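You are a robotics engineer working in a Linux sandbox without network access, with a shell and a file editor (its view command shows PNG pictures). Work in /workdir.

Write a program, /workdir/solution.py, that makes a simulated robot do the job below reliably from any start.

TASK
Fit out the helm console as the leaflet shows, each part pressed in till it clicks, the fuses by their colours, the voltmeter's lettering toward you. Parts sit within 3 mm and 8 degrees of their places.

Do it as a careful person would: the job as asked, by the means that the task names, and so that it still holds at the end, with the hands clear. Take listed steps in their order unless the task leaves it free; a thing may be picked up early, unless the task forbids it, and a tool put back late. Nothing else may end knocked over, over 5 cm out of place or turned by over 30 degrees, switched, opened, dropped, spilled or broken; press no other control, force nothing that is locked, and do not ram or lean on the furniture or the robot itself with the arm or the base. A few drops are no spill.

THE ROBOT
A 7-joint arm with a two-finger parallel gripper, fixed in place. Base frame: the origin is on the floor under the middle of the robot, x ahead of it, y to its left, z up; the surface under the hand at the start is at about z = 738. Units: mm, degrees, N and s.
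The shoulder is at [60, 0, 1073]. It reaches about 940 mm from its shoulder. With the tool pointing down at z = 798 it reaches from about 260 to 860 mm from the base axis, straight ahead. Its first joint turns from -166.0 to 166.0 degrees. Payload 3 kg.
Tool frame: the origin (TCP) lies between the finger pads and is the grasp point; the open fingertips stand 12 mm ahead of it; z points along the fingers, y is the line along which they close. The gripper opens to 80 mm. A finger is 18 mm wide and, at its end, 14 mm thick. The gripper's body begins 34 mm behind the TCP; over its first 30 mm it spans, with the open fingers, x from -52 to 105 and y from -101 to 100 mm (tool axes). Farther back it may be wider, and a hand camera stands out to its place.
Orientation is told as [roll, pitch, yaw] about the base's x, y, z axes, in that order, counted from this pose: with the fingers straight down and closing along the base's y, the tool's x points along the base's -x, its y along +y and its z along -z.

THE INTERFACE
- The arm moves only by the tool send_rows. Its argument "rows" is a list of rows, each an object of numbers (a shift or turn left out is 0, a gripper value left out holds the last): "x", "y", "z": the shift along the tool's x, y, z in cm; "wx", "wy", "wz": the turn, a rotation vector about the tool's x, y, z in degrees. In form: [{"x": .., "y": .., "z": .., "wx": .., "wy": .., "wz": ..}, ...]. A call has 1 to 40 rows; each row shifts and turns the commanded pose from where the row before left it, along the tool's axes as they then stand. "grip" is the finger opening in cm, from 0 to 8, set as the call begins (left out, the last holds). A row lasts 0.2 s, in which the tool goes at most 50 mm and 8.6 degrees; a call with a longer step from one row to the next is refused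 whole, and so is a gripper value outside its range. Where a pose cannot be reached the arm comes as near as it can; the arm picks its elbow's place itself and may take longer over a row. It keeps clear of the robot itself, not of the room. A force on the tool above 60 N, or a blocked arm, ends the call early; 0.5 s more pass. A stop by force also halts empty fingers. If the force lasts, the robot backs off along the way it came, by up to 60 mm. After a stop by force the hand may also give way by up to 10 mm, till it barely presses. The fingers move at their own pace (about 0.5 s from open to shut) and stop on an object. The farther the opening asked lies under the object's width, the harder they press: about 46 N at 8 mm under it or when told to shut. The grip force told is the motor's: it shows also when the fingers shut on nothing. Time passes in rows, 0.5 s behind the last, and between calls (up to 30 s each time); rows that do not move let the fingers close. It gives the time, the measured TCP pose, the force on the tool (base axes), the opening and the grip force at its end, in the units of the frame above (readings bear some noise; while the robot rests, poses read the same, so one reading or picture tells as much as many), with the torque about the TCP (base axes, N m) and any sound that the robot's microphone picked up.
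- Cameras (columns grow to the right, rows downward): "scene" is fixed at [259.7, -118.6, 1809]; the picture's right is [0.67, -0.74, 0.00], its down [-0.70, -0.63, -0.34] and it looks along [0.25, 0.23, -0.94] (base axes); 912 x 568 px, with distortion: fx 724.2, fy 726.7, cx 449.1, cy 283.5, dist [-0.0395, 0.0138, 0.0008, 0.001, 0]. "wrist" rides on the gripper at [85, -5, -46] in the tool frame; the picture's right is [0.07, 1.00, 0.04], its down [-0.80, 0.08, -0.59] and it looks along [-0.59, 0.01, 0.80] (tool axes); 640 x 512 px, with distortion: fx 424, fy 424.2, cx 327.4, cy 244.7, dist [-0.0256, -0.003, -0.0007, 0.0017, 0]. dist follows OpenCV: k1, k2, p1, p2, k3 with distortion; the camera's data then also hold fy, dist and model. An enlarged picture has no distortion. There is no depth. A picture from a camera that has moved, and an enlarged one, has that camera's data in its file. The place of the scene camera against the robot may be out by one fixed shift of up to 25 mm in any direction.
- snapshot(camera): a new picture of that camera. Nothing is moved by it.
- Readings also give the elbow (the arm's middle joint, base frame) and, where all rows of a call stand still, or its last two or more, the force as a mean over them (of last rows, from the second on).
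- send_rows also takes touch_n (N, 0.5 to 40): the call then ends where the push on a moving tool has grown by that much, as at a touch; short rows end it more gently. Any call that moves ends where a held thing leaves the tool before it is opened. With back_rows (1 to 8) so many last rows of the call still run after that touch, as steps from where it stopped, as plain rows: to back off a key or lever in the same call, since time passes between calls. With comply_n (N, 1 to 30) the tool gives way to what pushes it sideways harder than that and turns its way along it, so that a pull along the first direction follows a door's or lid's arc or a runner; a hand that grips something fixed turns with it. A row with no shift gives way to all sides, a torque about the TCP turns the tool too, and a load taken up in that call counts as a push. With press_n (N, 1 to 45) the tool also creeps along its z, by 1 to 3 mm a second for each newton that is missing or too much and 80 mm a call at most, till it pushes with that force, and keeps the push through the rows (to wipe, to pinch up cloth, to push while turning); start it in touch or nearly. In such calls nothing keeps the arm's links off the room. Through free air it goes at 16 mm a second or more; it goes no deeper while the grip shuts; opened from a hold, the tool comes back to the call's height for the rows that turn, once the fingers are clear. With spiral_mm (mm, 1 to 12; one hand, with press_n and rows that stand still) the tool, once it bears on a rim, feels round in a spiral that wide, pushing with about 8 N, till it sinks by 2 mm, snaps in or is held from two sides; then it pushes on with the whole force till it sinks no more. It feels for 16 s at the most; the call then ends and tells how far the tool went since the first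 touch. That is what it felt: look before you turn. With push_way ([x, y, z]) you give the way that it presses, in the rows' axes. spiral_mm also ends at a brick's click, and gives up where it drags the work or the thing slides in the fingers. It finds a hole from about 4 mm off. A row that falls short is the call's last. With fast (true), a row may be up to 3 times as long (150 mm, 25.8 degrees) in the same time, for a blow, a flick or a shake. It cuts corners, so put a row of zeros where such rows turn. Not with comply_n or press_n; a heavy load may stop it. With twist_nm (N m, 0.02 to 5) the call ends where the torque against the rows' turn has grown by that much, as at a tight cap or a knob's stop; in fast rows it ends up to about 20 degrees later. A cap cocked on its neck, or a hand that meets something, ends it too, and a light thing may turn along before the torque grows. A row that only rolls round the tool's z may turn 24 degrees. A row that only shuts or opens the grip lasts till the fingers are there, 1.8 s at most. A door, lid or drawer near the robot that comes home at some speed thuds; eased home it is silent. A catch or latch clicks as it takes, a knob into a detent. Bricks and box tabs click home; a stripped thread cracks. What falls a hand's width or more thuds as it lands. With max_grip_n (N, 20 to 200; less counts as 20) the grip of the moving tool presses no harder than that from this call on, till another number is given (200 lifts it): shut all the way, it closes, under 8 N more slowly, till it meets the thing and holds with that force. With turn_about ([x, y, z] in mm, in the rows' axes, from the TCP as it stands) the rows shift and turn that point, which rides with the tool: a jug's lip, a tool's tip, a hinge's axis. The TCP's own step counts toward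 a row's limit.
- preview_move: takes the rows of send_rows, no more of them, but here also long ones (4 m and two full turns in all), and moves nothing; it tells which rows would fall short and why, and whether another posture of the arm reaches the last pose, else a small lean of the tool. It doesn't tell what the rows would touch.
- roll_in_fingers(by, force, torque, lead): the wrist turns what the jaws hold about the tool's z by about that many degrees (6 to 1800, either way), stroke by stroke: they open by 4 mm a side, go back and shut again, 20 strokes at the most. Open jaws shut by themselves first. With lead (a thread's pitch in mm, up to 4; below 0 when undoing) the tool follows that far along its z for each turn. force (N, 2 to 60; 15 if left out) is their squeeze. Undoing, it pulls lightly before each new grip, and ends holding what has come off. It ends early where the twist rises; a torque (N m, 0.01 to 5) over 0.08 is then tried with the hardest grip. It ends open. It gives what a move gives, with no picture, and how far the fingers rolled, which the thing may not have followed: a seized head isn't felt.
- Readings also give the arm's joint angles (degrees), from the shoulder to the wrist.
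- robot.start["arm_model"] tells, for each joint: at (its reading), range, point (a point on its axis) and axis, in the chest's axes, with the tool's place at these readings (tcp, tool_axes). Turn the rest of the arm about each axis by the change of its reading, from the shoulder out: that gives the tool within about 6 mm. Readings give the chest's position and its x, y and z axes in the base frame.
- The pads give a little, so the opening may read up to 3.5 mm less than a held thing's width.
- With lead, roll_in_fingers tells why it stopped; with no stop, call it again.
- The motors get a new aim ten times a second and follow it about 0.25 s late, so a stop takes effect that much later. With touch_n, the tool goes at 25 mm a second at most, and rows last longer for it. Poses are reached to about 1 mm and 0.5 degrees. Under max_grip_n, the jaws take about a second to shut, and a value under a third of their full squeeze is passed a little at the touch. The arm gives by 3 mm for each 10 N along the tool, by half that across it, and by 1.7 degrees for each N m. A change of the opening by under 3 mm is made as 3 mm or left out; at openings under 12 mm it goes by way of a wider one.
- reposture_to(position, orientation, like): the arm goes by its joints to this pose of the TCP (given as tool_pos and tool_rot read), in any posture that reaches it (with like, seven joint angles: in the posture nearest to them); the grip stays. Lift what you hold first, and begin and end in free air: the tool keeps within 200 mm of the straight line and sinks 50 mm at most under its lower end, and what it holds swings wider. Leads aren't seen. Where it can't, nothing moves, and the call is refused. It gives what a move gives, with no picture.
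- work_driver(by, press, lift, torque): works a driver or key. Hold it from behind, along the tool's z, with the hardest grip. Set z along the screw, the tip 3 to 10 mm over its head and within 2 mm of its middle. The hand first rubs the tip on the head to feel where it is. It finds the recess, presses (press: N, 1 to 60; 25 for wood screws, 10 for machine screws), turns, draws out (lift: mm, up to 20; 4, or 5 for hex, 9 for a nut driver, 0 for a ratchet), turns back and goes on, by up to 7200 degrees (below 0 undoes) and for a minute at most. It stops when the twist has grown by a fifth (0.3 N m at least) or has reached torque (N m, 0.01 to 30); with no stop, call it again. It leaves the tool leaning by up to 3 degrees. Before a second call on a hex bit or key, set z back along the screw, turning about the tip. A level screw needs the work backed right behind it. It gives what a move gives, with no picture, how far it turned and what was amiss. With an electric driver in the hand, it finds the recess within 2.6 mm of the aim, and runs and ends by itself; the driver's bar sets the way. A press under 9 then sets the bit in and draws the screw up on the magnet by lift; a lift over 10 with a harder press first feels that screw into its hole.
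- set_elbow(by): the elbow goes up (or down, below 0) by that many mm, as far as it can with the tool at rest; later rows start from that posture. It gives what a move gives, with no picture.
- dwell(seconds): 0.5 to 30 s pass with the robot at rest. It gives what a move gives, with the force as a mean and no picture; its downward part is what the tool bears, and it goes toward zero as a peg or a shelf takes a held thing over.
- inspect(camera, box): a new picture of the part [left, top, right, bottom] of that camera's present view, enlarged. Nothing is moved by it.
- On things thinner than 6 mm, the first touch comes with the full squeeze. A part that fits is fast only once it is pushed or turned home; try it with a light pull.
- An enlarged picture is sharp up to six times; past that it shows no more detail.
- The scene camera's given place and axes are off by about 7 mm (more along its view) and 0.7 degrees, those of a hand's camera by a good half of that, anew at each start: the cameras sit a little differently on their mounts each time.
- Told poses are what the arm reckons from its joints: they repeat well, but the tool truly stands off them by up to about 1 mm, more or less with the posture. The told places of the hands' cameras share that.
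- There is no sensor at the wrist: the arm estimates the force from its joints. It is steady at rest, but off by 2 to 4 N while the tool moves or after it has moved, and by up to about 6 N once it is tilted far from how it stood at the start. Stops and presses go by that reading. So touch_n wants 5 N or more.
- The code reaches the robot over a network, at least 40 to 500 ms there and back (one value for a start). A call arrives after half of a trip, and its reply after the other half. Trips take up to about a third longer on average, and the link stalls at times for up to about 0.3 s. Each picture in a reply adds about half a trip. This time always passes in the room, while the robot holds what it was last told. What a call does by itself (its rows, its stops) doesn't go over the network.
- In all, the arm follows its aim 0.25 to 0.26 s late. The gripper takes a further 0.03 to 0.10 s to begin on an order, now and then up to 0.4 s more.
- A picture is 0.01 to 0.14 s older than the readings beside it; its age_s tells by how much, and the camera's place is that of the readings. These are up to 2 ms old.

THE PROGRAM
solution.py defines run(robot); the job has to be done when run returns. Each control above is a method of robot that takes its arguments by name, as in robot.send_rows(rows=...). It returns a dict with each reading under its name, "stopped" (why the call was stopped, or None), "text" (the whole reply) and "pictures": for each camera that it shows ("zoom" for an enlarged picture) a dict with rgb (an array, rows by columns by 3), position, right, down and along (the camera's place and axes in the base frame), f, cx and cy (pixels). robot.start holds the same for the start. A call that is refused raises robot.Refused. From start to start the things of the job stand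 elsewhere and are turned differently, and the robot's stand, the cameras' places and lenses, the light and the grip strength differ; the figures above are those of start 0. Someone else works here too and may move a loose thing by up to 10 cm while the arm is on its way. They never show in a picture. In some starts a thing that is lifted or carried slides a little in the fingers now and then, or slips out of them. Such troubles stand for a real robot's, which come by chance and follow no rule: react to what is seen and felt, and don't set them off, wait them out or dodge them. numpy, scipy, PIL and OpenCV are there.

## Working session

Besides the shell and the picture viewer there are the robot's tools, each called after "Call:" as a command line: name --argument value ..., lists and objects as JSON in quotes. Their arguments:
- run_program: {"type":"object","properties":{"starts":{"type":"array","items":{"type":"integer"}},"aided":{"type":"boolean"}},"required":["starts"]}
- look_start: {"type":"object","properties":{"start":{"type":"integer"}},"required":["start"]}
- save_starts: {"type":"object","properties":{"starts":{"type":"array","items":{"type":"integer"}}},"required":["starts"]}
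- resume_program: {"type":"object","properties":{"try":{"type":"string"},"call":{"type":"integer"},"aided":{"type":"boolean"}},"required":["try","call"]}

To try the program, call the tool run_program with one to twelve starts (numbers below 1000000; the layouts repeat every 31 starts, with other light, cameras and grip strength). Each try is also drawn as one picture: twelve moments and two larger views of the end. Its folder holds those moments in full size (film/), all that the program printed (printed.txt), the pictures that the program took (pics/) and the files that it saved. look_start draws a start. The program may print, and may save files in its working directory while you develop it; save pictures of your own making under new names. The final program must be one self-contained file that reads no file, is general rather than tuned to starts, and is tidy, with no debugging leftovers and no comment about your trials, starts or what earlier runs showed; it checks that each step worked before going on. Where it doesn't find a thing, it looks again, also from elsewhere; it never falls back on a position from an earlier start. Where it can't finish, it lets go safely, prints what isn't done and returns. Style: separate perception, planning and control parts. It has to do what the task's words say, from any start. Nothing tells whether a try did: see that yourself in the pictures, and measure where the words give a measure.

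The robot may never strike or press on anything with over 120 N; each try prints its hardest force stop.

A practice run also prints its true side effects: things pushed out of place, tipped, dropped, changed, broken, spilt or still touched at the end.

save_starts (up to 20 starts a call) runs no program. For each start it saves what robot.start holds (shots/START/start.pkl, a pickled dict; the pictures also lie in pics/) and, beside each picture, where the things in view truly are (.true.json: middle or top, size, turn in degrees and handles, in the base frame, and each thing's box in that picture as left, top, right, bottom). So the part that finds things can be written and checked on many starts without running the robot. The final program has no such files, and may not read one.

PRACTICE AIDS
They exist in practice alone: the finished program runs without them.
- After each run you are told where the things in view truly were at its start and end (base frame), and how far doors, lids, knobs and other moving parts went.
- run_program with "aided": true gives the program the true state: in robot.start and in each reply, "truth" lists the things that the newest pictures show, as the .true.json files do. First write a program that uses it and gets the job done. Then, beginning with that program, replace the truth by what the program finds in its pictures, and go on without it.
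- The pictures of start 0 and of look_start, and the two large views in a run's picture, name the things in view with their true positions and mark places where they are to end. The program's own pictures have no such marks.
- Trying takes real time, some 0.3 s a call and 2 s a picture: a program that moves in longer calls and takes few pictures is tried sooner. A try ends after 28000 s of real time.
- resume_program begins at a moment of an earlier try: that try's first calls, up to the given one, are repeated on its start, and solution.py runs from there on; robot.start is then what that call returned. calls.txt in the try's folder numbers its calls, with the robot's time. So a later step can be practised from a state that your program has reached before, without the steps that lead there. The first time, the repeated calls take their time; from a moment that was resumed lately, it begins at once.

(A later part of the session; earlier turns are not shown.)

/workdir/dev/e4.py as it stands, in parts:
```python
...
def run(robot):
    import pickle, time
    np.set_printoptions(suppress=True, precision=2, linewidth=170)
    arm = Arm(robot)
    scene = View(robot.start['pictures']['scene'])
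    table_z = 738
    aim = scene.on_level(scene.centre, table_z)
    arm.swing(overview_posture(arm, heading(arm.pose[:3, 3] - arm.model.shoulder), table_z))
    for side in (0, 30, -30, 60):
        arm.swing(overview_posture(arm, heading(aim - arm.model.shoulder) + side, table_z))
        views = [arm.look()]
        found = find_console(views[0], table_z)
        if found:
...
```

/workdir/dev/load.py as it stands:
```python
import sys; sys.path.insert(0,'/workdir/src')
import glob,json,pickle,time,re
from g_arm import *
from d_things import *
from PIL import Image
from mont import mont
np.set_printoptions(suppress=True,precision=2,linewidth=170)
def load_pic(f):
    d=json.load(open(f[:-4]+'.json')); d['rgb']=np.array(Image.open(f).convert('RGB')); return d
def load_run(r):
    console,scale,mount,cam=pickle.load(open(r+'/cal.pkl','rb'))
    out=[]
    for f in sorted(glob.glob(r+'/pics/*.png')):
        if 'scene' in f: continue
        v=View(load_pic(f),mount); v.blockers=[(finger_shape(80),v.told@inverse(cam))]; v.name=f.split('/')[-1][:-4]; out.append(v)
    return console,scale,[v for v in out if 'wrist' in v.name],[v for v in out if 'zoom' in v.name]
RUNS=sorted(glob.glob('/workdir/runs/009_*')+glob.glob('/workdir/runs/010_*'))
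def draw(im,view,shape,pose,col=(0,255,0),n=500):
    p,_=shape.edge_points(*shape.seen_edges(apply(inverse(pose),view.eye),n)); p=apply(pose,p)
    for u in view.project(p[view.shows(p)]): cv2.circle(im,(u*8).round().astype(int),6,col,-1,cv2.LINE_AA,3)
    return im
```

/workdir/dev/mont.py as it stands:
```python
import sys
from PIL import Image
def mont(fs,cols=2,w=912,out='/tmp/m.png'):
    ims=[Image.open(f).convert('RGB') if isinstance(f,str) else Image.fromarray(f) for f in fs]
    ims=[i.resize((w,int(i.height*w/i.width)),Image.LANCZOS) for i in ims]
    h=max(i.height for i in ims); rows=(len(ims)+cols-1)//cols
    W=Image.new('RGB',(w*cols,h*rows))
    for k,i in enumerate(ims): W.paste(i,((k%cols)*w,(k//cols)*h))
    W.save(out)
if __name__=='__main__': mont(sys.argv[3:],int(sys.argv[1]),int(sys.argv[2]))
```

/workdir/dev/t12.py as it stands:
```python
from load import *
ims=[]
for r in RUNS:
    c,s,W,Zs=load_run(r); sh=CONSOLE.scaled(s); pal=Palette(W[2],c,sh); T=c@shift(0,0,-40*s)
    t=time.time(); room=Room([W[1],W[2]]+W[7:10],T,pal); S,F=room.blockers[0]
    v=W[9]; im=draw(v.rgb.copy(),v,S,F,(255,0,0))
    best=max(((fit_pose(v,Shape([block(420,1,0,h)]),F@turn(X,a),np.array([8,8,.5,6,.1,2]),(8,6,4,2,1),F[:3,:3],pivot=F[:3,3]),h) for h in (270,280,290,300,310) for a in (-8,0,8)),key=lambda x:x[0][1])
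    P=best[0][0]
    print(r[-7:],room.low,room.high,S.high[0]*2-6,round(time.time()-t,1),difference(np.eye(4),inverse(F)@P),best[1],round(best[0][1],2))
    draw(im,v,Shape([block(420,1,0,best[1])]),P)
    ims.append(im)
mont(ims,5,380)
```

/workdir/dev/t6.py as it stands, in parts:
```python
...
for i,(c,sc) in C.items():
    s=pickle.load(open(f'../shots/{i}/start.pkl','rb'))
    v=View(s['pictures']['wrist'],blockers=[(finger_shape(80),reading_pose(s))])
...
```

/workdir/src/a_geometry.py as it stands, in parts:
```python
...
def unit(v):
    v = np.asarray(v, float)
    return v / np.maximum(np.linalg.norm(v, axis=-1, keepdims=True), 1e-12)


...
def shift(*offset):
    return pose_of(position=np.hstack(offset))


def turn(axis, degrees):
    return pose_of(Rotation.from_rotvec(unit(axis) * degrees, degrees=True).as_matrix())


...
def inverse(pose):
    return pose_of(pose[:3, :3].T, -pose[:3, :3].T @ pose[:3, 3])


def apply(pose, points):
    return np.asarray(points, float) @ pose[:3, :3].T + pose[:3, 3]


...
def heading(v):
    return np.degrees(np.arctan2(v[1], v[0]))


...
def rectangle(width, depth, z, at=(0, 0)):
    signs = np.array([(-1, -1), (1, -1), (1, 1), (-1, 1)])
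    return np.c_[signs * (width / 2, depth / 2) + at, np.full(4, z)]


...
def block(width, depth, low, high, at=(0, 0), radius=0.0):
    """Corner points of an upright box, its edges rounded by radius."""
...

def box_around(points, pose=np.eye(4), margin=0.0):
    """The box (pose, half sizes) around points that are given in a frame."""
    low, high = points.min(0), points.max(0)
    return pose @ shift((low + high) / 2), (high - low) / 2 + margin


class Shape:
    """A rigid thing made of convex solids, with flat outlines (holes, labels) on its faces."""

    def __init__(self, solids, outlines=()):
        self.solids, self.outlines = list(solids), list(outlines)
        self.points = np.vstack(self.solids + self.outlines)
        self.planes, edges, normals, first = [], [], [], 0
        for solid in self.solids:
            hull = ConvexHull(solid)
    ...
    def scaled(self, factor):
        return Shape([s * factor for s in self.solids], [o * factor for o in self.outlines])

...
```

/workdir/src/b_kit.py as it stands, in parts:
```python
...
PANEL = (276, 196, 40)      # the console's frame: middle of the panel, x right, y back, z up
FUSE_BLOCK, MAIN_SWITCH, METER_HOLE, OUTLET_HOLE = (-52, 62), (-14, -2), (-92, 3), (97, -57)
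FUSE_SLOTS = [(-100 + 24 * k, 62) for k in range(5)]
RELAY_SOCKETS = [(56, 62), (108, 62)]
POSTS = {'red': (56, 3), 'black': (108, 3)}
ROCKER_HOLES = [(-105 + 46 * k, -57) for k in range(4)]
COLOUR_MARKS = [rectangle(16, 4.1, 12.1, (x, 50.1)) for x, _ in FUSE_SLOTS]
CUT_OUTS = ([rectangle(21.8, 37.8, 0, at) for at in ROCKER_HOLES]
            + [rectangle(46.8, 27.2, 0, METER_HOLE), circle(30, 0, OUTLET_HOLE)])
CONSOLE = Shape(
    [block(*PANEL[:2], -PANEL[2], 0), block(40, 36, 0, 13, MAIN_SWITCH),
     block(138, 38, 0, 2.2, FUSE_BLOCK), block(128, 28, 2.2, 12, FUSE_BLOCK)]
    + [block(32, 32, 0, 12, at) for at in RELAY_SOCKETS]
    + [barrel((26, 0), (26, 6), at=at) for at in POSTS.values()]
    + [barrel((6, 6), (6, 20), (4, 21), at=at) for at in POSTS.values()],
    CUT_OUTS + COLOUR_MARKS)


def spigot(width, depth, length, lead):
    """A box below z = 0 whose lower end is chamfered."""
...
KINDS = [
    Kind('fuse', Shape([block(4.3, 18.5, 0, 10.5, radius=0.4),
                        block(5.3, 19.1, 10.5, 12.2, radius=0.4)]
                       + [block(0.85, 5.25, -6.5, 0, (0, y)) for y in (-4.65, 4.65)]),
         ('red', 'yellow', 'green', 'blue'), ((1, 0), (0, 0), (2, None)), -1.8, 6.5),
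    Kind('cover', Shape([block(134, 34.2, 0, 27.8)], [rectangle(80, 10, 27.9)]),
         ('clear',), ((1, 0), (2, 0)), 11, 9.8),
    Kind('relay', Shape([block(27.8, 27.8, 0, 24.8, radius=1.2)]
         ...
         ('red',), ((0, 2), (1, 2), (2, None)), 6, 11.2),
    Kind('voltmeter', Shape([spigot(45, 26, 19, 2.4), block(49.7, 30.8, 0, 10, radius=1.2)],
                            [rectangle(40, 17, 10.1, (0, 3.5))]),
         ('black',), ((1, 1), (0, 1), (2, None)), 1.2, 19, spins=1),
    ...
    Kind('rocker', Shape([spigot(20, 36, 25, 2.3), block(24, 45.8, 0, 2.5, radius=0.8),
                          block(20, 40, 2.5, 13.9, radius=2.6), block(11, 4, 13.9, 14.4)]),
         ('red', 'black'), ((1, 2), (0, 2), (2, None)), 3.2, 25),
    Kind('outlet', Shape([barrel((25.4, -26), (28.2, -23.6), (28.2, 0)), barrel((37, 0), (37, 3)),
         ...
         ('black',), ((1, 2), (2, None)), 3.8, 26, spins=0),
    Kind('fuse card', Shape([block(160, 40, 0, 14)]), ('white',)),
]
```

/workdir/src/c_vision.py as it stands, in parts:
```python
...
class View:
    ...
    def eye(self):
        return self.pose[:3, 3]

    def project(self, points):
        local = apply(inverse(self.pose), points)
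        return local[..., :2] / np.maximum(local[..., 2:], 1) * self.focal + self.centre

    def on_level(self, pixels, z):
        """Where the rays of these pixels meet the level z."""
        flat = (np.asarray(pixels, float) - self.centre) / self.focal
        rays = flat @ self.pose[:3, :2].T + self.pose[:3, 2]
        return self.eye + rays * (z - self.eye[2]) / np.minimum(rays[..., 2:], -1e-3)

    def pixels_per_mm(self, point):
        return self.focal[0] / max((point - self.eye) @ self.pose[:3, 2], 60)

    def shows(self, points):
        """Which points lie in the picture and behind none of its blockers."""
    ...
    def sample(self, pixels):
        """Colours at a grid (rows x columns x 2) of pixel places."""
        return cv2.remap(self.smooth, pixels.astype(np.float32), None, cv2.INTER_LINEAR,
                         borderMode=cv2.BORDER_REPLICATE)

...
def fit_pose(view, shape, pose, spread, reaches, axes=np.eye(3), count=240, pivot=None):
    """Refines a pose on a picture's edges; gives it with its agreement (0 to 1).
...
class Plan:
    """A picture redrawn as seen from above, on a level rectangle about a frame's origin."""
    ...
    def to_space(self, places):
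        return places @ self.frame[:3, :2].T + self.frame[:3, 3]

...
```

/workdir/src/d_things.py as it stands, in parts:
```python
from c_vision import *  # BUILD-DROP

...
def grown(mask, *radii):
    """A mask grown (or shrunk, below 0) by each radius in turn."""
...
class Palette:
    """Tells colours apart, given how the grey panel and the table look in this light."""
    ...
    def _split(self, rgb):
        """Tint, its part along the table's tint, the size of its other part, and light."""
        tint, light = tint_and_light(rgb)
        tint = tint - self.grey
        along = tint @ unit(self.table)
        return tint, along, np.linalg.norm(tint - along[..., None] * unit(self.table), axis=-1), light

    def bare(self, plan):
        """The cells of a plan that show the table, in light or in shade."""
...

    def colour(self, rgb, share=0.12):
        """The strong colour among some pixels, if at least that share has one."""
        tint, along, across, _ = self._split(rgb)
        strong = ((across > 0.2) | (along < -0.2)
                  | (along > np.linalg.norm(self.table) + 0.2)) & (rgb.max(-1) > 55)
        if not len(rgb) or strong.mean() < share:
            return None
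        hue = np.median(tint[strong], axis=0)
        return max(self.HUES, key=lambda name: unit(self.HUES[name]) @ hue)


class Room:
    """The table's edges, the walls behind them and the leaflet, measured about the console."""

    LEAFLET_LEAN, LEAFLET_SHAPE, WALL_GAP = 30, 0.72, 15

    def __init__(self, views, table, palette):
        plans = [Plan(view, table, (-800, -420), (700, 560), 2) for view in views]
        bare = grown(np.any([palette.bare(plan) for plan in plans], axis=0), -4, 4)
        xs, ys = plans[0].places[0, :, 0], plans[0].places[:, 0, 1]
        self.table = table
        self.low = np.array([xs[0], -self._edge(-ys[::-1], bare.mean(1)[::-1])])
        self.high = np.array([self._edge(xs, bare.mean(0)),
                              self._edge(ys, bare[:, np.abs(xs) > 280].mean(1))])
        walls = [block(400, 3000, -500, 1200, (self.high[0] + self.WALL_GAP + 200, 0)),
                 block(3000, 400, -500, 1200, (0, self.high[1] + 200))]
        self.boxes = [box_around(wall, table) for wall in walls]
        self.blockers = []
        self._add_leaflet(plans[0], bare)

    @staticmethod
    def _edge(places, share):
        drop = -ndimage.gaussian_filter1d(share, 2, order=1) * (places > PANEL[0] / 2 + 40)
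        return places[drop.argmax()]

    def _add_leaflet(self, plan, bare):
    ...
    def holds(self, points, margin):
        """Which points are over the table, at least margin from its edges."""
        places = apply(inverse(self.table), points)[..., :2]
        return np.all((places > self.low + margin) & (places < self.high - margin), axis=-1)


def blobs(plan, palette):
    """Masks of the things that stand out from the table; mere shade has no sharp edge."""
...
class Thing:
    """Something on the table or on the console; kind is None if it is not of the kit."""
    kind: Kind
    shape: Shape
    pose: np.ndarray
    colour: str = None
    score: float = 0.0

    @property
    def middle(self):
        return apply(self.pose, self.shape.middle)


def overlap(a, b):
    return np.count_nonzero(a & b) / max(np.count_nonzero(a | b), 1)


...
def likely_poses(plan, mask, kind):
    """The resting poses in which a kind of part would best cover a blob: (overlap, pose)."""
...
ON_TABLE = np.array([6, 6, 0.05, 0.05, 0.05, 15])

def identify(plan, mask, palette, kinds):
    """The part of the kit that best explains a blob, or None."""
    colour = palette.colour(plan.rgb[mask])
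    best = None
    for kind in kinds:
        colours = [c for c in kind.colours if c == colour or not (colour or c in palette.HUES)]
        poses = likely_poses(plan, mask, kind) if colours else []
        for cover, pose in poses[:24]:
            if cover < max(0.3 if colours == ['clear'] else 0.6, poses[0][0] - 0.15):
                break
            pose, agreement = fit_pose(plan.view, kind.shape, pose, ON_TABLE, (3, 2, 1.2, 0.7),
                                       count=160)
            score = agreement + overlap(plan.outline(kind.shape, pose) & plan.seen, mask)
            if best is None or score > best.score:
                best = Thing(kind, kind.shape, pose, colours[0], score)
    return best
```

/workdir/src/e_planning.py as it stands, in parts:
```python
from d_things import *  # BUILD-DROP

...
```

View /tmp/m.png

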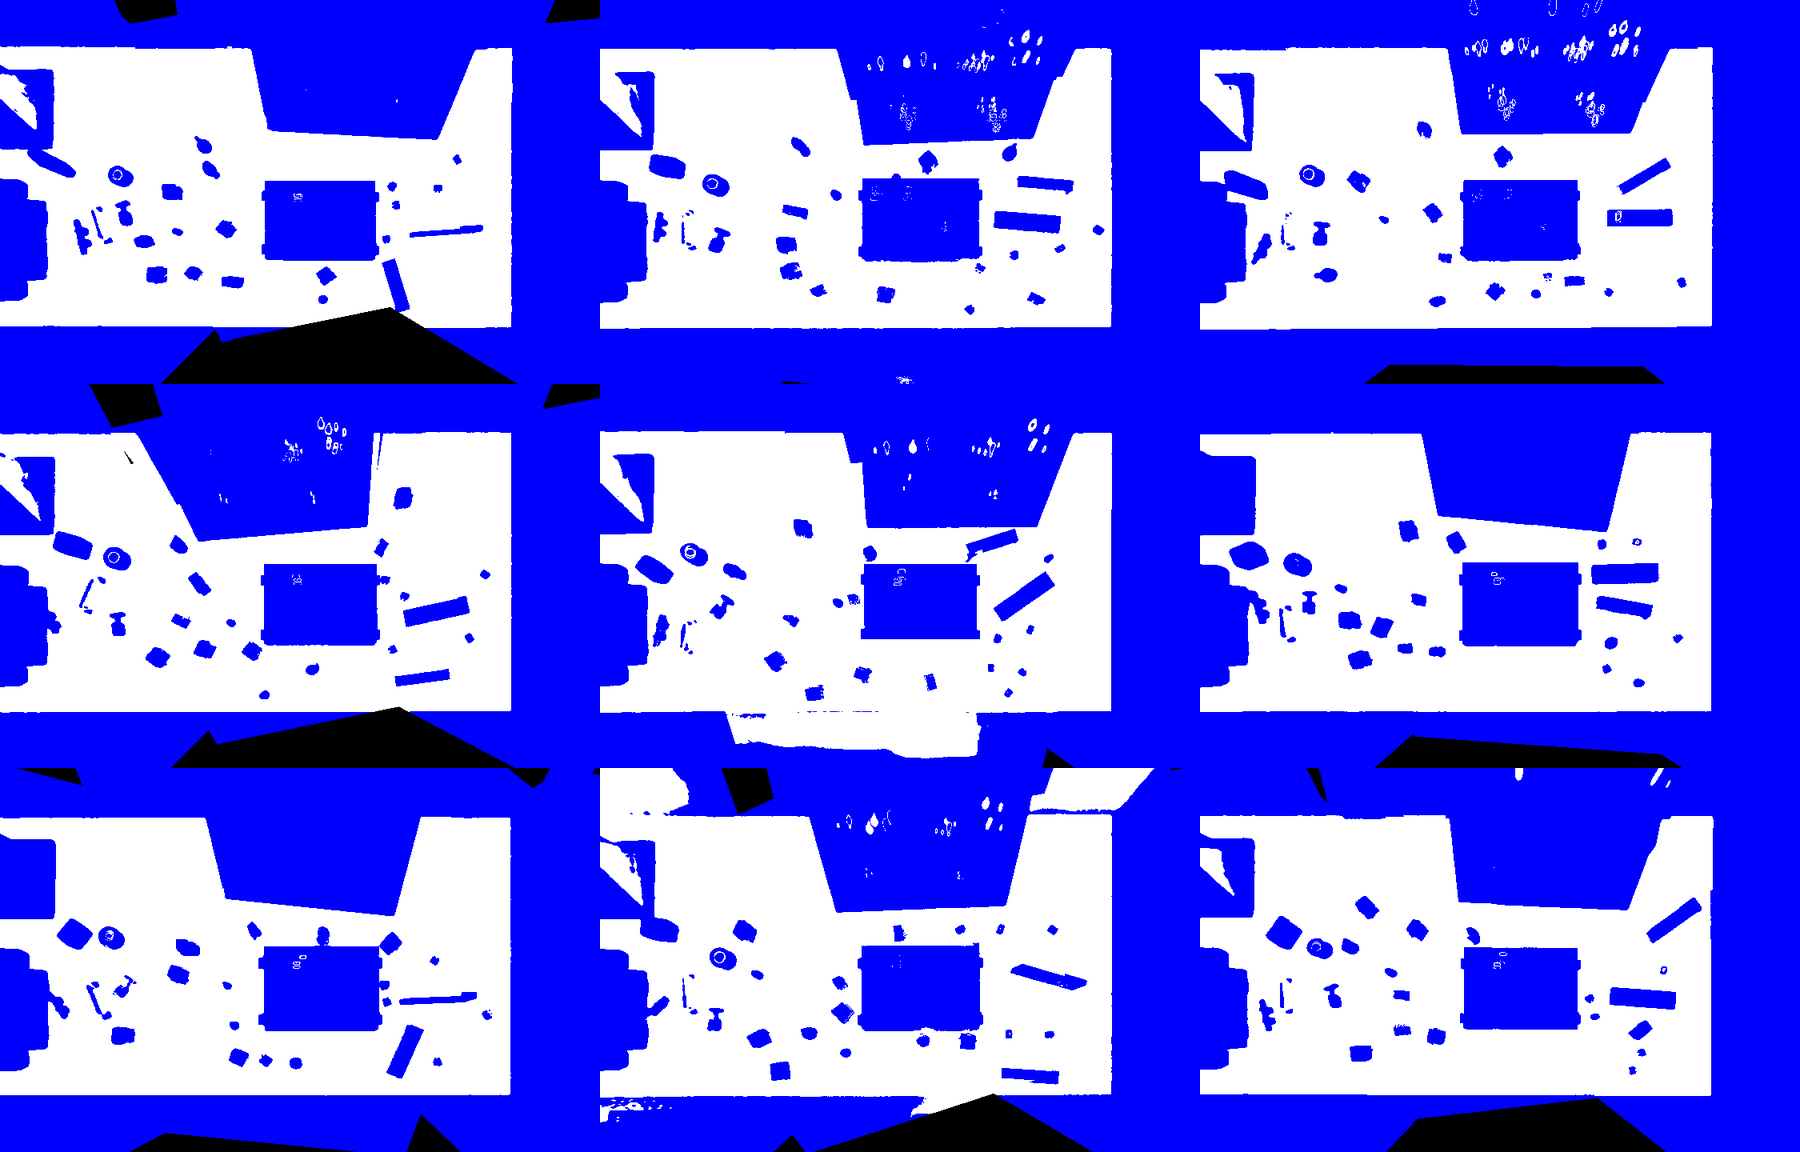

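```bash
cd /workdir; python3 - <<'E'
s=open('src/e_planning.py').read()
f='''def box_around(points, pose=np.eye(4), margin=0.0):
    """The box (pose, half sizes) around points that are given in a frame."""
    low, high = points.min(0), points.max(0)
    return pose @ shift((low + high) / 2), (high - low) / 2 + margin


'''
if f in s:
    open('src/e_planning.py','w').write(s.replace(f,'').replace('from c_vision import','from d_things import'))
    s=open('src/a_geometry.py').read().replace('class Shape:',f+'class Shape:')
    open('src/a_geometry.py','w').write(s)
E
cd dev; python3 t12.py
```

```text
_start0 [-800 -258] [478 440] 430.0 1.3 [ 2.4   3.62 -0.05 -5.35 -0.08  0.55] 280 0.77
start11 [-800 -260] [478 436] 430.0 1.2 [-2.23 -1.39  0.22  1.37 -0.   -0.05] 270 0.86
start13 [-800 -262] [480 438] 430.0 1.1 [ 1.2   3.34  0.04 -5.56 -0.03  0.29] 280 0.84
start16 [-800 -260] [478 436] 432.0 1.1 [-4.08 -0.32 -0.02 -5.41  0.11 -0.2 ] 310 0.79
start18 [-800 -260] [478 440] 432.0 1.1 [ 3.15  0.09  0.01 -5.18 -0.15  1.36] 310 0.79
start21 [-800 -260] [476 436] 428.0 1.1 [-1.49 -1.37  0.28  1.28  0.01 -0.34] 270 0.83
start23 [-800 -258] [476 434] 428.0 1.2 [ 0.08 -0.86  0.51  1.26 -0.01  0.19] 270 0.84
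start26 [-800 -262] [478 440] 430.0 1.1 [-0.2   0.19  0.5   1.97  0.03  0.09] 270 0.84
_start3 [-800 -258] [478 438] 428.0 0.9 [-2.45  3.08  0.3   2.83 -0.02 -0.66] 300 0.76
```

View /tmp/m.png

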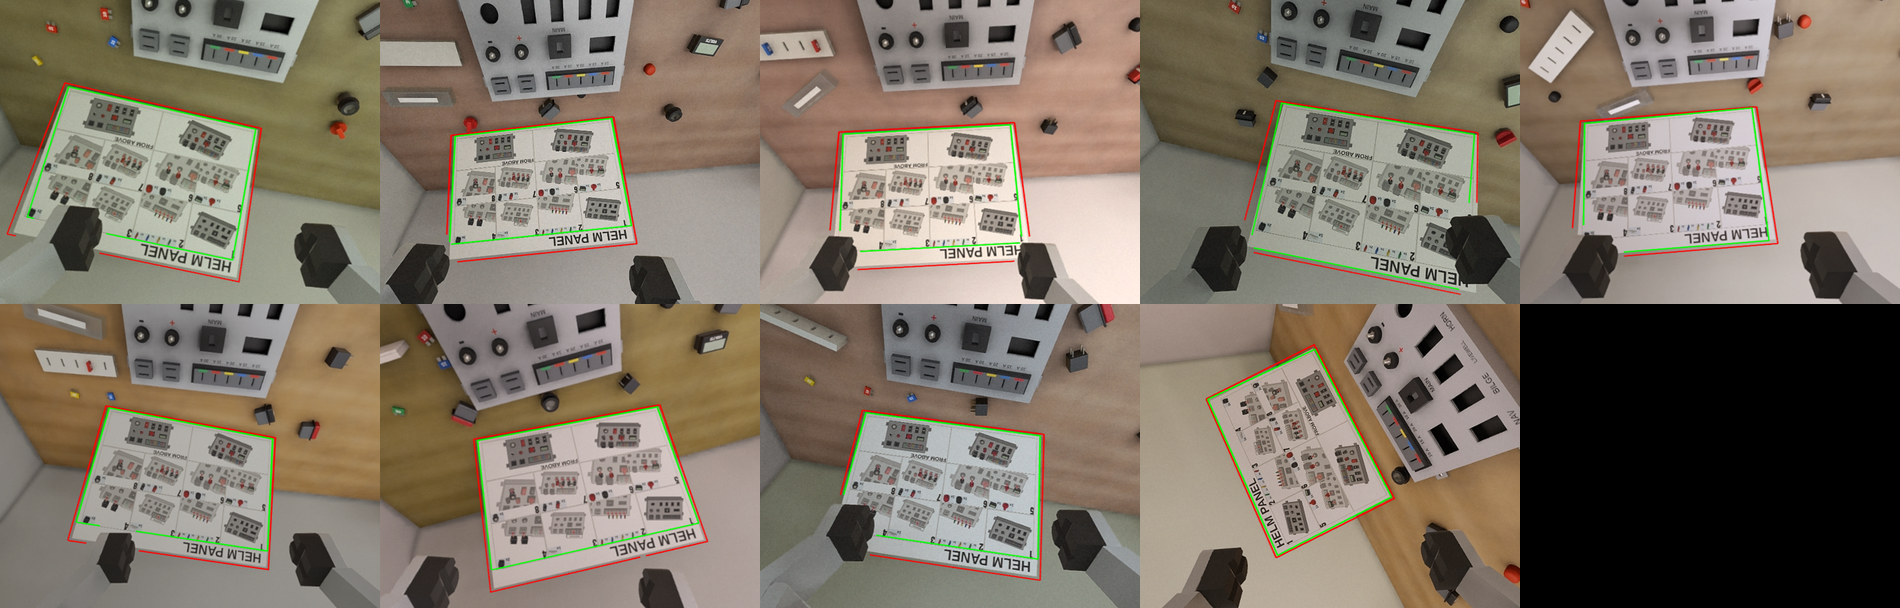

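```bash
cd /workdir/dev; cat > t13.py <<'E'
from load import *
ref=np.array(Image.open('../shots/0/pics/000_scene.png').convert('RGB'))
r=RUNS[6]; c,s,W,Zs=load_run(r); sh=CONSOLE.scaled(s); pal=Palette(W[2],c,sh); T=c@shift(0,0,-40*s)
S,F=Room([W[1],W[2]]+W[7:10],T,pal).blockers[0]
ref=Plan(W[9],F@turn(X,90),(-215,0),(215,305),1).rgb[::-1].astype(np.uint8).copy()
sift=cv2.SIFT_create(contrastThreshold=.02); k0,d0=sift.detectAndCompute(cv2.cvtColor(ref,cv2.COLOR_RGB2GRAY),None)
ims=[]
for i in list(range(33))+[62]:
    best=None
    for cam in ('scene','wrist'):
        im=pickle.load(open(f'../shots/{i}/start.pkl','rb'))['pictures'][cam]['rgb']; im=cv2.resize(im,None,fx=1.5,fy=1.5)
        k,d=sift.detectAndCompute(cv2.cvtColor(im,cv2.COLOR_RGB2GRAY),None)
        m=[a for a,b in cv2.BFMatcher().knnMatch(d0,d,2) if a.distance<.85*b.distance]
        if len(m)<8: continue
        H,ok=cv2.findHomography(np.float32([k[a.trainIdx].pt for a in m]),np.float32([k0[a.queryIdx].pt for a in m]),cv2.RANSAC,3)
        if H is not None and (best is None or ok.sum()>best[0]): best=(ok.sum(),cv2.warpPerspective(im,H,ref.shape[1::-1]))
    o=best[1][20:215].copy(); cv2.putText(o,str(i),(380,25),0,.8,(255,0,0),2); ims.append(o)
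mont(ims,6,330)
E
python3 t13.py
```

```text
(no output)
```

View /tmp/m.png

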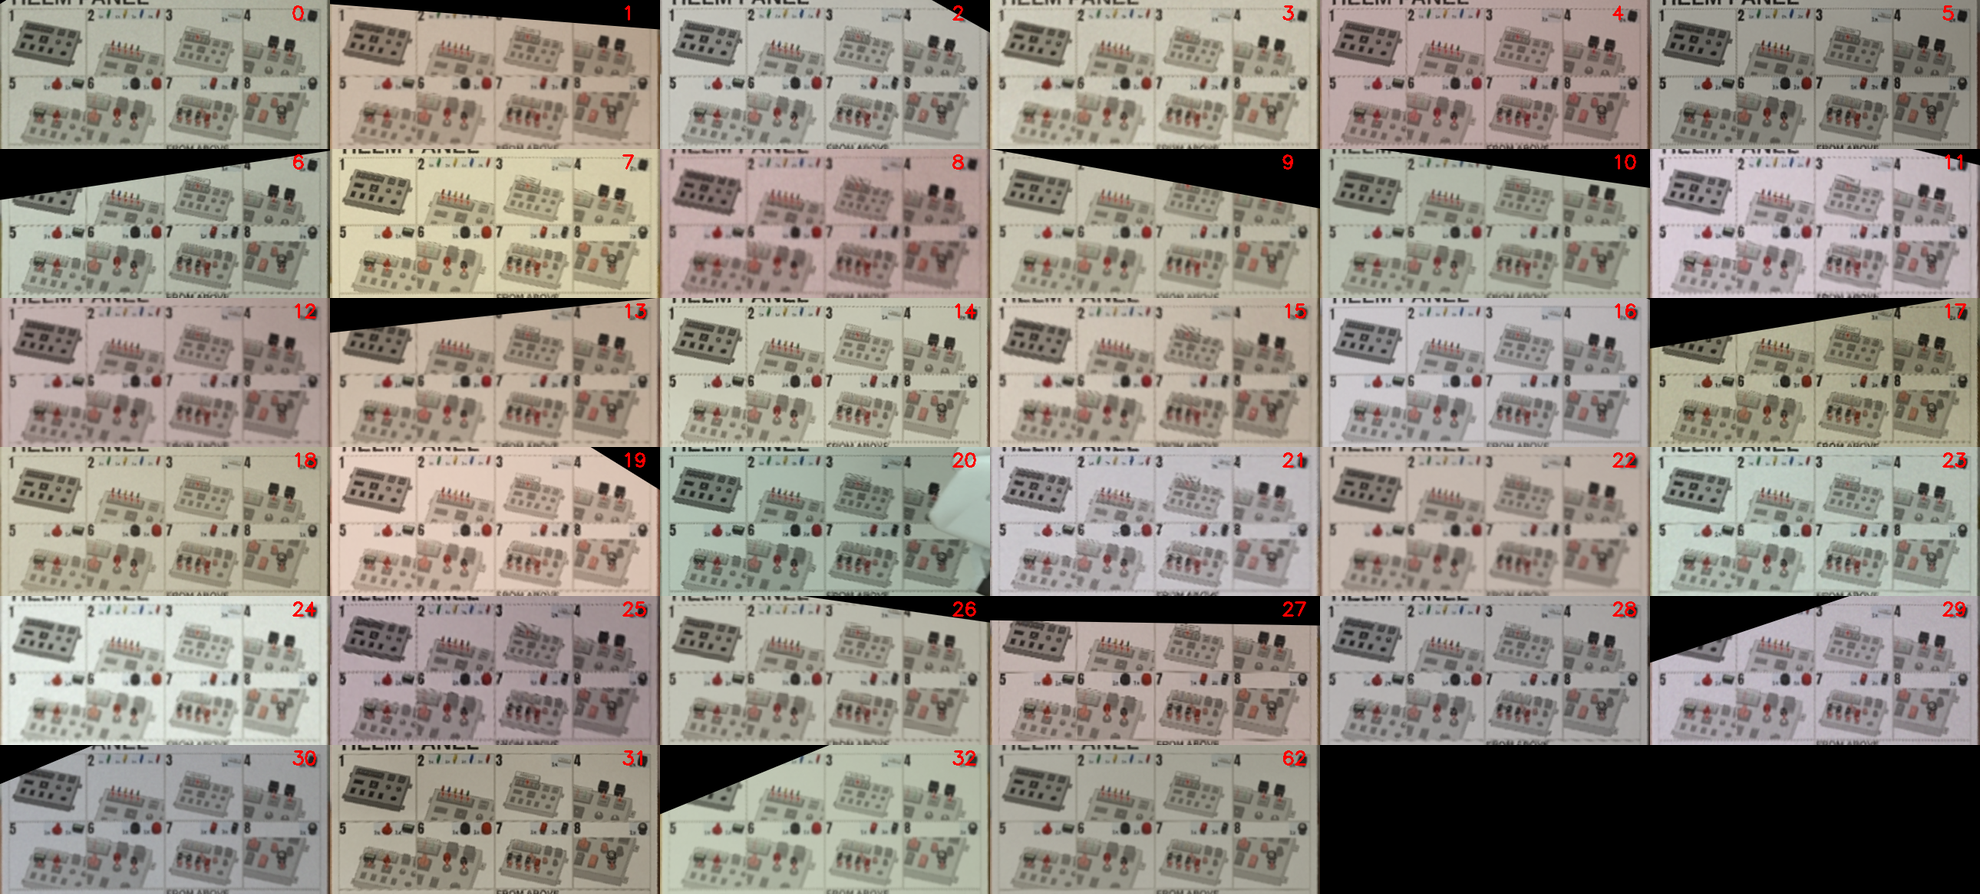

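```bash
cd /workdir; python3 - <<'E'
s=open('src/b_kit.py').read()
s=s.replace("""    CUT_OUTS + COLOUR_MARKS)
""","""    CUT_OUTS + COLOUR_MARKS)
FEET = Shape([block(16, 20, -40, -35, (x, y)) for x in (-146, 146) for y in (-73, 73)])
CARD_SLOTS = [(-60 + 30 * k, 0, 12.3) for k in range(5)]
""")
s=s.replace("block(134, 34.2, 0, 27.8)], [rectangle(80, 10, 27.9)]","block(134.6, 34.6, 0, 27.8)], [rectangle(80, 10, 27.9)]")
s=s.replace("""Shape([block(160, 40, 0, 14)]), ('white',)),
]""","""Shape([block(160, 44, 0, 12)]), ('white',)),
]


@dataclass(eq=False)
class Seat:
    \"\"\"Where a part of some kind and colour belongs, in the console's frame.\"\"\"
    kind: Kind
    colour: str
    place: np.ndarray

    def __str__(self):
        return f'{self.colour} {self.kind.name}'


def leaflet_steps(kinds, scale, fuse_colours):
    \"\"\"The seats, step by step as the leaflet lists them.\"\"\"
    steps = [[('fuse', colour, at, 12) for colour, at in zip(fuse_colours, FUSE_SLOTS)][::-1],
             [('cover', 'clear', FUSE_BLOCK, 2.2)],
             [('relay', 'black', at, 12) for at in RELAY_SOCKETS],
             [('switch grip', 'red', MAIN_SWITCH, 13), ('voltmeter', 'black', METER_HOLE, 0)],
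             [('boot', colour, at, 6) for colour, at in POSTS.items()],
             [('rocker', colour, at, 0)
              for colour, at in zip(('black', 'black', 'black', 'red'), ROCKER_HOLES)],
             [('outlet', 'black', OUTLET_HOLE, 0)]]
    return [[Seat(kinds[name], colour, scale * np.array([*at, z])) for name, colour, at, z in step]
            for step in steps]""")
s=s.replace("""block(4.3, 18.5, 0, 10.5, radius=0.4),
                        block(5.3, 19.1, 10.5, 12.2, radius=0.4)""","""block(4.3, 18.5, 0, 10.6, radius=0.4),
                        block(5.3, 19.1, 10.6, 12.3, radius=0.4)""")
s=s.replace("('red', 'black'), ((1, 2), (0, 2), (2, None)), 3.2, 25)","('red', 'black'), ((1, 2), (0, 2), (1, 0), (0, 0), (2, None)), 3.2, 25)")
s=s.replace("block(20, 40, 2.5, 13.9, radius=2.6), block(11, 4, 13.9, 14.4)","block(20, 40, 2.5, 14, radius=3), block(11, 4, 14, 14.5)")
s=s.replace("block(49.7, 30.8, 0, 10, radius=1.2)],\n                            [rectangle(40, 17, 10.1, (0, 3.5))]","block(49.7, 30.8, 0, 10.3, radius=1.2)],\n                            [rectangle(40, 17, 10.4, (0, 3.5))]")
s=s.replace("((1, 0), (2, 0))","((1, 0), (2, None))")
open('src/b_kit.py','w').write(s)

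s=open('src/d_things.py').read()
a=s.index("    def colour(self"); b=s.index("class Room")
s=s[:a]+'''    def strength(self, rgb):
        """How far pixels are from every blend of grey and the table's tint."""
        _, along, across, _ = self._split(rgb)
        beyond = np.maximum(-along, along - np.linalg.norm(self.table))
        return np.hypot(across, np.maximum(beyond, 0)) * (rgb.max(-1) > 55)

    def is_coloured(self, rgb, share):
        return len(rgb) > 0 and np.mean(self.strength(rgb) > 0.2) > share

    def colour(self, rgb):
        """The name of the strongest colour among some pixels."""
        strength = self.strength(rgb)
        hue = np.median(self._split(rgb[strength >= np.quantile(strength, 0.75)])[0], axis=0)
        return max(self.HUES, key=lambda name: unit(self.HUES[name]) @ hue)


'''+s[b:]
s=s.replace("30, 0.72, 15","28.5, 0.71, 15")
s=s.replace("""np.array([xs[0], -self._edge(-ys[::-1], bare.mean(1)[::-1])])""","""-np.array([self._edge(-xs[::-1], bare.mean(0)[::-1], 580),
                              self._edge(-ys[::-1], bare.mean(1)[::-1])])""")
s=s.replace("""(0, self.high[1] + 200))]""","""(0, self.high[1] + 200)),
                 block(400, 3000, -500, 200, (self.low[0] - 200, 0))]""")
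s=s.replace("""    def _edge(places, share):
        drop = -ndimage.gaussian_filter1d(share, 2, order=1) * (places > PANEL[0] / 2 + 40)
        return places[drop.argmax()]
""","""    def _edge(places, share, beyond=180):
        \"\"\"The place where the share of bare table drops most.\"\"\"
        drop = -ndimage.gaussian_filter1d(share, 2, order=1)
        return places[np.where(places > beyond, drop, -1).argmax()]
""")
a=s.index("def identify(")
s=s[:a]+'''def identify(plan, mask, palette, kinds):
    """The part of the kit that best explains a blob, or None."""
    coloured = palette.is_coloured(plan.rgb[mask], 0.12)
    best, best_score = None, 1.25
    for kind in kinds:
        strong = [c for c in kind.colours if c in palette.HUES]
        plain = [c for c in kind.colours if c not in palette.HUES]
        colour = plain[0] if plain and not (coloured and strong) else (
            strong[0] if len(strong) == 1 else palette.colour(plan.rgb[mask]))
        doubt = 0.25 * (coloured != (colour in strong))
        poses = likely_poses(plan, mask, kind)
        for cover, pose in poses[:24]:
            if cover < max(0.3 if colour == 'clear' else 0.55, poses[0][0] - 0.15):
                break
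            pose, agreement = fit_pose(plan.view, kind.shape, pose, ON_TABLE, (3, 2, 1.2, 0.7),
                                       count=160)
            score = agreement + overlap(plan.outline(kind.shape, pose) & plan.seen, mask) - doubt
            if score > best_score:
                best, best_score = Thing(kind, kind.shape, pose, colour, score), score
    return best


def fuses_in_card(view, card, palette, kind, scale):
    """The fuses that stand in the slots of their card."""
    for slot in CARD_SLOTS:
        pose = (shift(card.middle) @ turn(Z, heading(card.pose[:3, 0]))
                @ shift(np.array(slot) * scale - card.shape.middle))
        plan = Plan(view, pose, (-25, -25), (25, 25), 0.5)
        rgb = plan.rgb[plan.outline(Shape(kind.shape.solids[:2]), pose) & plan.seen]
        if palette.is_coloured(rgb, 0.25):
            yield Thing(kind, kind.shape, pose, palette.colour(rgb), 1.5, card)


class Bench:
    """What is known of the console, the room and the things on the table."""

    CLUTTER_HEIGHT = 45

    def __init__(self, console, scale, views):
        self.console, self.scale, self.shape = console, scale, CONSOLE.scaled(scale)
        self.feet = FEET.scaled(scale)
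        self.kinds = {kind.name: kind.scaled(scale) for kind in KINDS}
        self.table = console @ shift(0, 0, -PANEL[2] * scale)
        self.palette = Palette(views[0], console, self.shape)
        self.room = Room(views, self.table, self.palette)
        self.loose, self.fitted = [], []
        marks = apply(console, scale * np.mean(COLOUR_MARKS, axis=1))
        seen = np.array([view.shows(marks) for view in views])
        rgb = np.vstack([view.sample(view.project(marks)[None]) for view in views])
        colours = [self.palette.colour(rgb[seen[:, k], k]) for k in range(len(marks))]
        self.steps = leaflet_steps(self.kinds, scale, colours)

    @property
    def table_z(self):
        return self.table[2, 3]

    def fixtures(self):
        """Shape and pose of all that stands fixed on the table."""
        return ([(self.shape, self.console), (self.feet, self.console)] + self.room.blockers
                + [(thing.shape, thing.pose) for thing in self.fitted])

    def table_plan(self, view, middle, radius, step):
        """A plan of the open table about a point."""
        view.blockers += self.fixtures()
        plan = Plan(view, shift(middle[:2], self.table_z), (-radius,) * 2, (radius,) * 2, step)
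        plan.seen = grown(plan.seen & self.room.holds(plan.to_space(plan.places), 3), -1.5 / step)
        return plan

    def update(self, view, enlarge):
        """Forgets the things that a picture shows to be gone, and adds those that are new.

        enlarge(point, radius) gives an enlarged picture from the same place.
        """
        plan = self.table_plan(view, view.on_level(view.centre, self.table_z), 260, 1)
        masks = blobs(plan, self.palette)
        taken = np.any(masks + [~plan.seen], axis=0)
        known = np.zeros_like(taken)
        for thing in list(self.loose):
            outline = plan.outline(thing.shape, thing.pose)
            expected = 0.1 if not thing.kind else 0.4 if thing.colour == 'clear' else 0.7
            if outline.any() and taken[outline].mean() < expected:
                self.loose.remove(thing)
            elif thing.kind or thing.score > 0.87 * self._sight(view, thing.middle):
                known |= outline
        for mask in masks:
            if np.count_nonzero(grown(mask & ~grown(known, 4), -2, 2)) > max(50, 0.2 * mask.sum()):
                self._examine(plan, mask, enlarge)

    @staticmethod
    def _sight(view, point):
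        """How well a picture shows a point: the nearer and the steeper, the better."""
        return view.pixels_per_mm(point) * unit(view.eye - point)[2] ** 2

    def _examine(self, plan, mask, enlarge):
        places = plan.places[mask].astype(np.float32)
        middle, radius = cv2.minEnclosingCircle(places)
        middle = plan.to_space(np.array(middle))
        rim = grown(mask, 4) & ~mask
        whole = np.mean(~plan.seen[rim]) < 0.35 and not (mask[[0, -1]].any() or mask[:, [0, -1]].any())
        found = self.recognise(enlarge(middle, radius + 14), middle, radius + 14) if (
            whole and radius < 110) else []
        if not found:
            at, size, yaw = cv2.minAreaRect(places)
            found = [Thing(None, Shape([block(*np.add(size, 1), 0, self.CLUTTER_HEIGHT)]),
                           plan.frame @ shift(at, 0) @ turn(Z, yaw),
                           score=whole * self._sight(plan.view, middle))]
        for thing in found:
            self.add(thing)

    def recognise(self, view, middle, radius):
        """The things of the kit that an enlarged picture shows at a point."""
        plan = self.table_plan(view, middle, radius, max(0.5, radius / 90))
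        inner = np.linalg.norm(plan.places, axis=2) < radius - 14
        mask = max(blobs(plan, self.palette), key=lambda m: np.sum(m & inner), default=None)
        thing = mask is not None and identify(plan, mask, self.palette, self.kinds.values())
        if not thing:
            return []
        if thing.kind.name == 'fuse card' and abs(thing.pose[2, 2]) > 0.9:
            return [thing, *fuses_in_card(view, thing, self.palette, self.kinds['fuse'], self.scale)]
        return [thing]

    def add(self, thing):
        """Enters a thing in place of what was thought to be there."""
        def clashes(a, b):
            place = apply(inverse(a.pose), (*b.middle[:2], a.middle[2]))
            return np.all((place > a.shape.low - 2) & (place < a.shape.high + 2))

        rivals = [other for other in self.loose if other is not thing.holder
                  and (clashes(thing, other) or clashes(other, thing))]
        if thing.kind or not any(other.kind for other in rivals):
            self.loose = [other for other in self.loose if other not in rivals] + [thing]

    def parts_for(self, seat):
        return [t for t in self.loose if t.kind is seat.kind and t.colour == seat.colour]
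'''
s=s.replace("""    score: float = 0.0
""","""    score: float = 0.0
    holder: 'Thing' = None
""")
open('src/d_things.py','w').write(s)
E
cd dev; cat > t14.py <<'E'
from load import *
r=RUNS[0]; c,s,W,Zs=load_run(r)
ims=[]
for v,at in ((W[12],(-146,73)),(W[13],(-146,-73)),(W[16],(146,73)),(W[17],(146,-73))):
    p=Plan(v,c@shift(0,0,-38*s),np.array(at)*s-25,np.array(at)*s+25,.125); im=p.rgb.astype(np.uint8)
    cv2.drawContours(im,cv2.findContours(p.outline(FEET.scaled(s),c).view(np.uint8),0,1)[0],-1,(0,255,0),1); ims.append(im[::-1].copy())
mont(ims,4,300)
E
python3 t14.py
```

```text
(no output)
```

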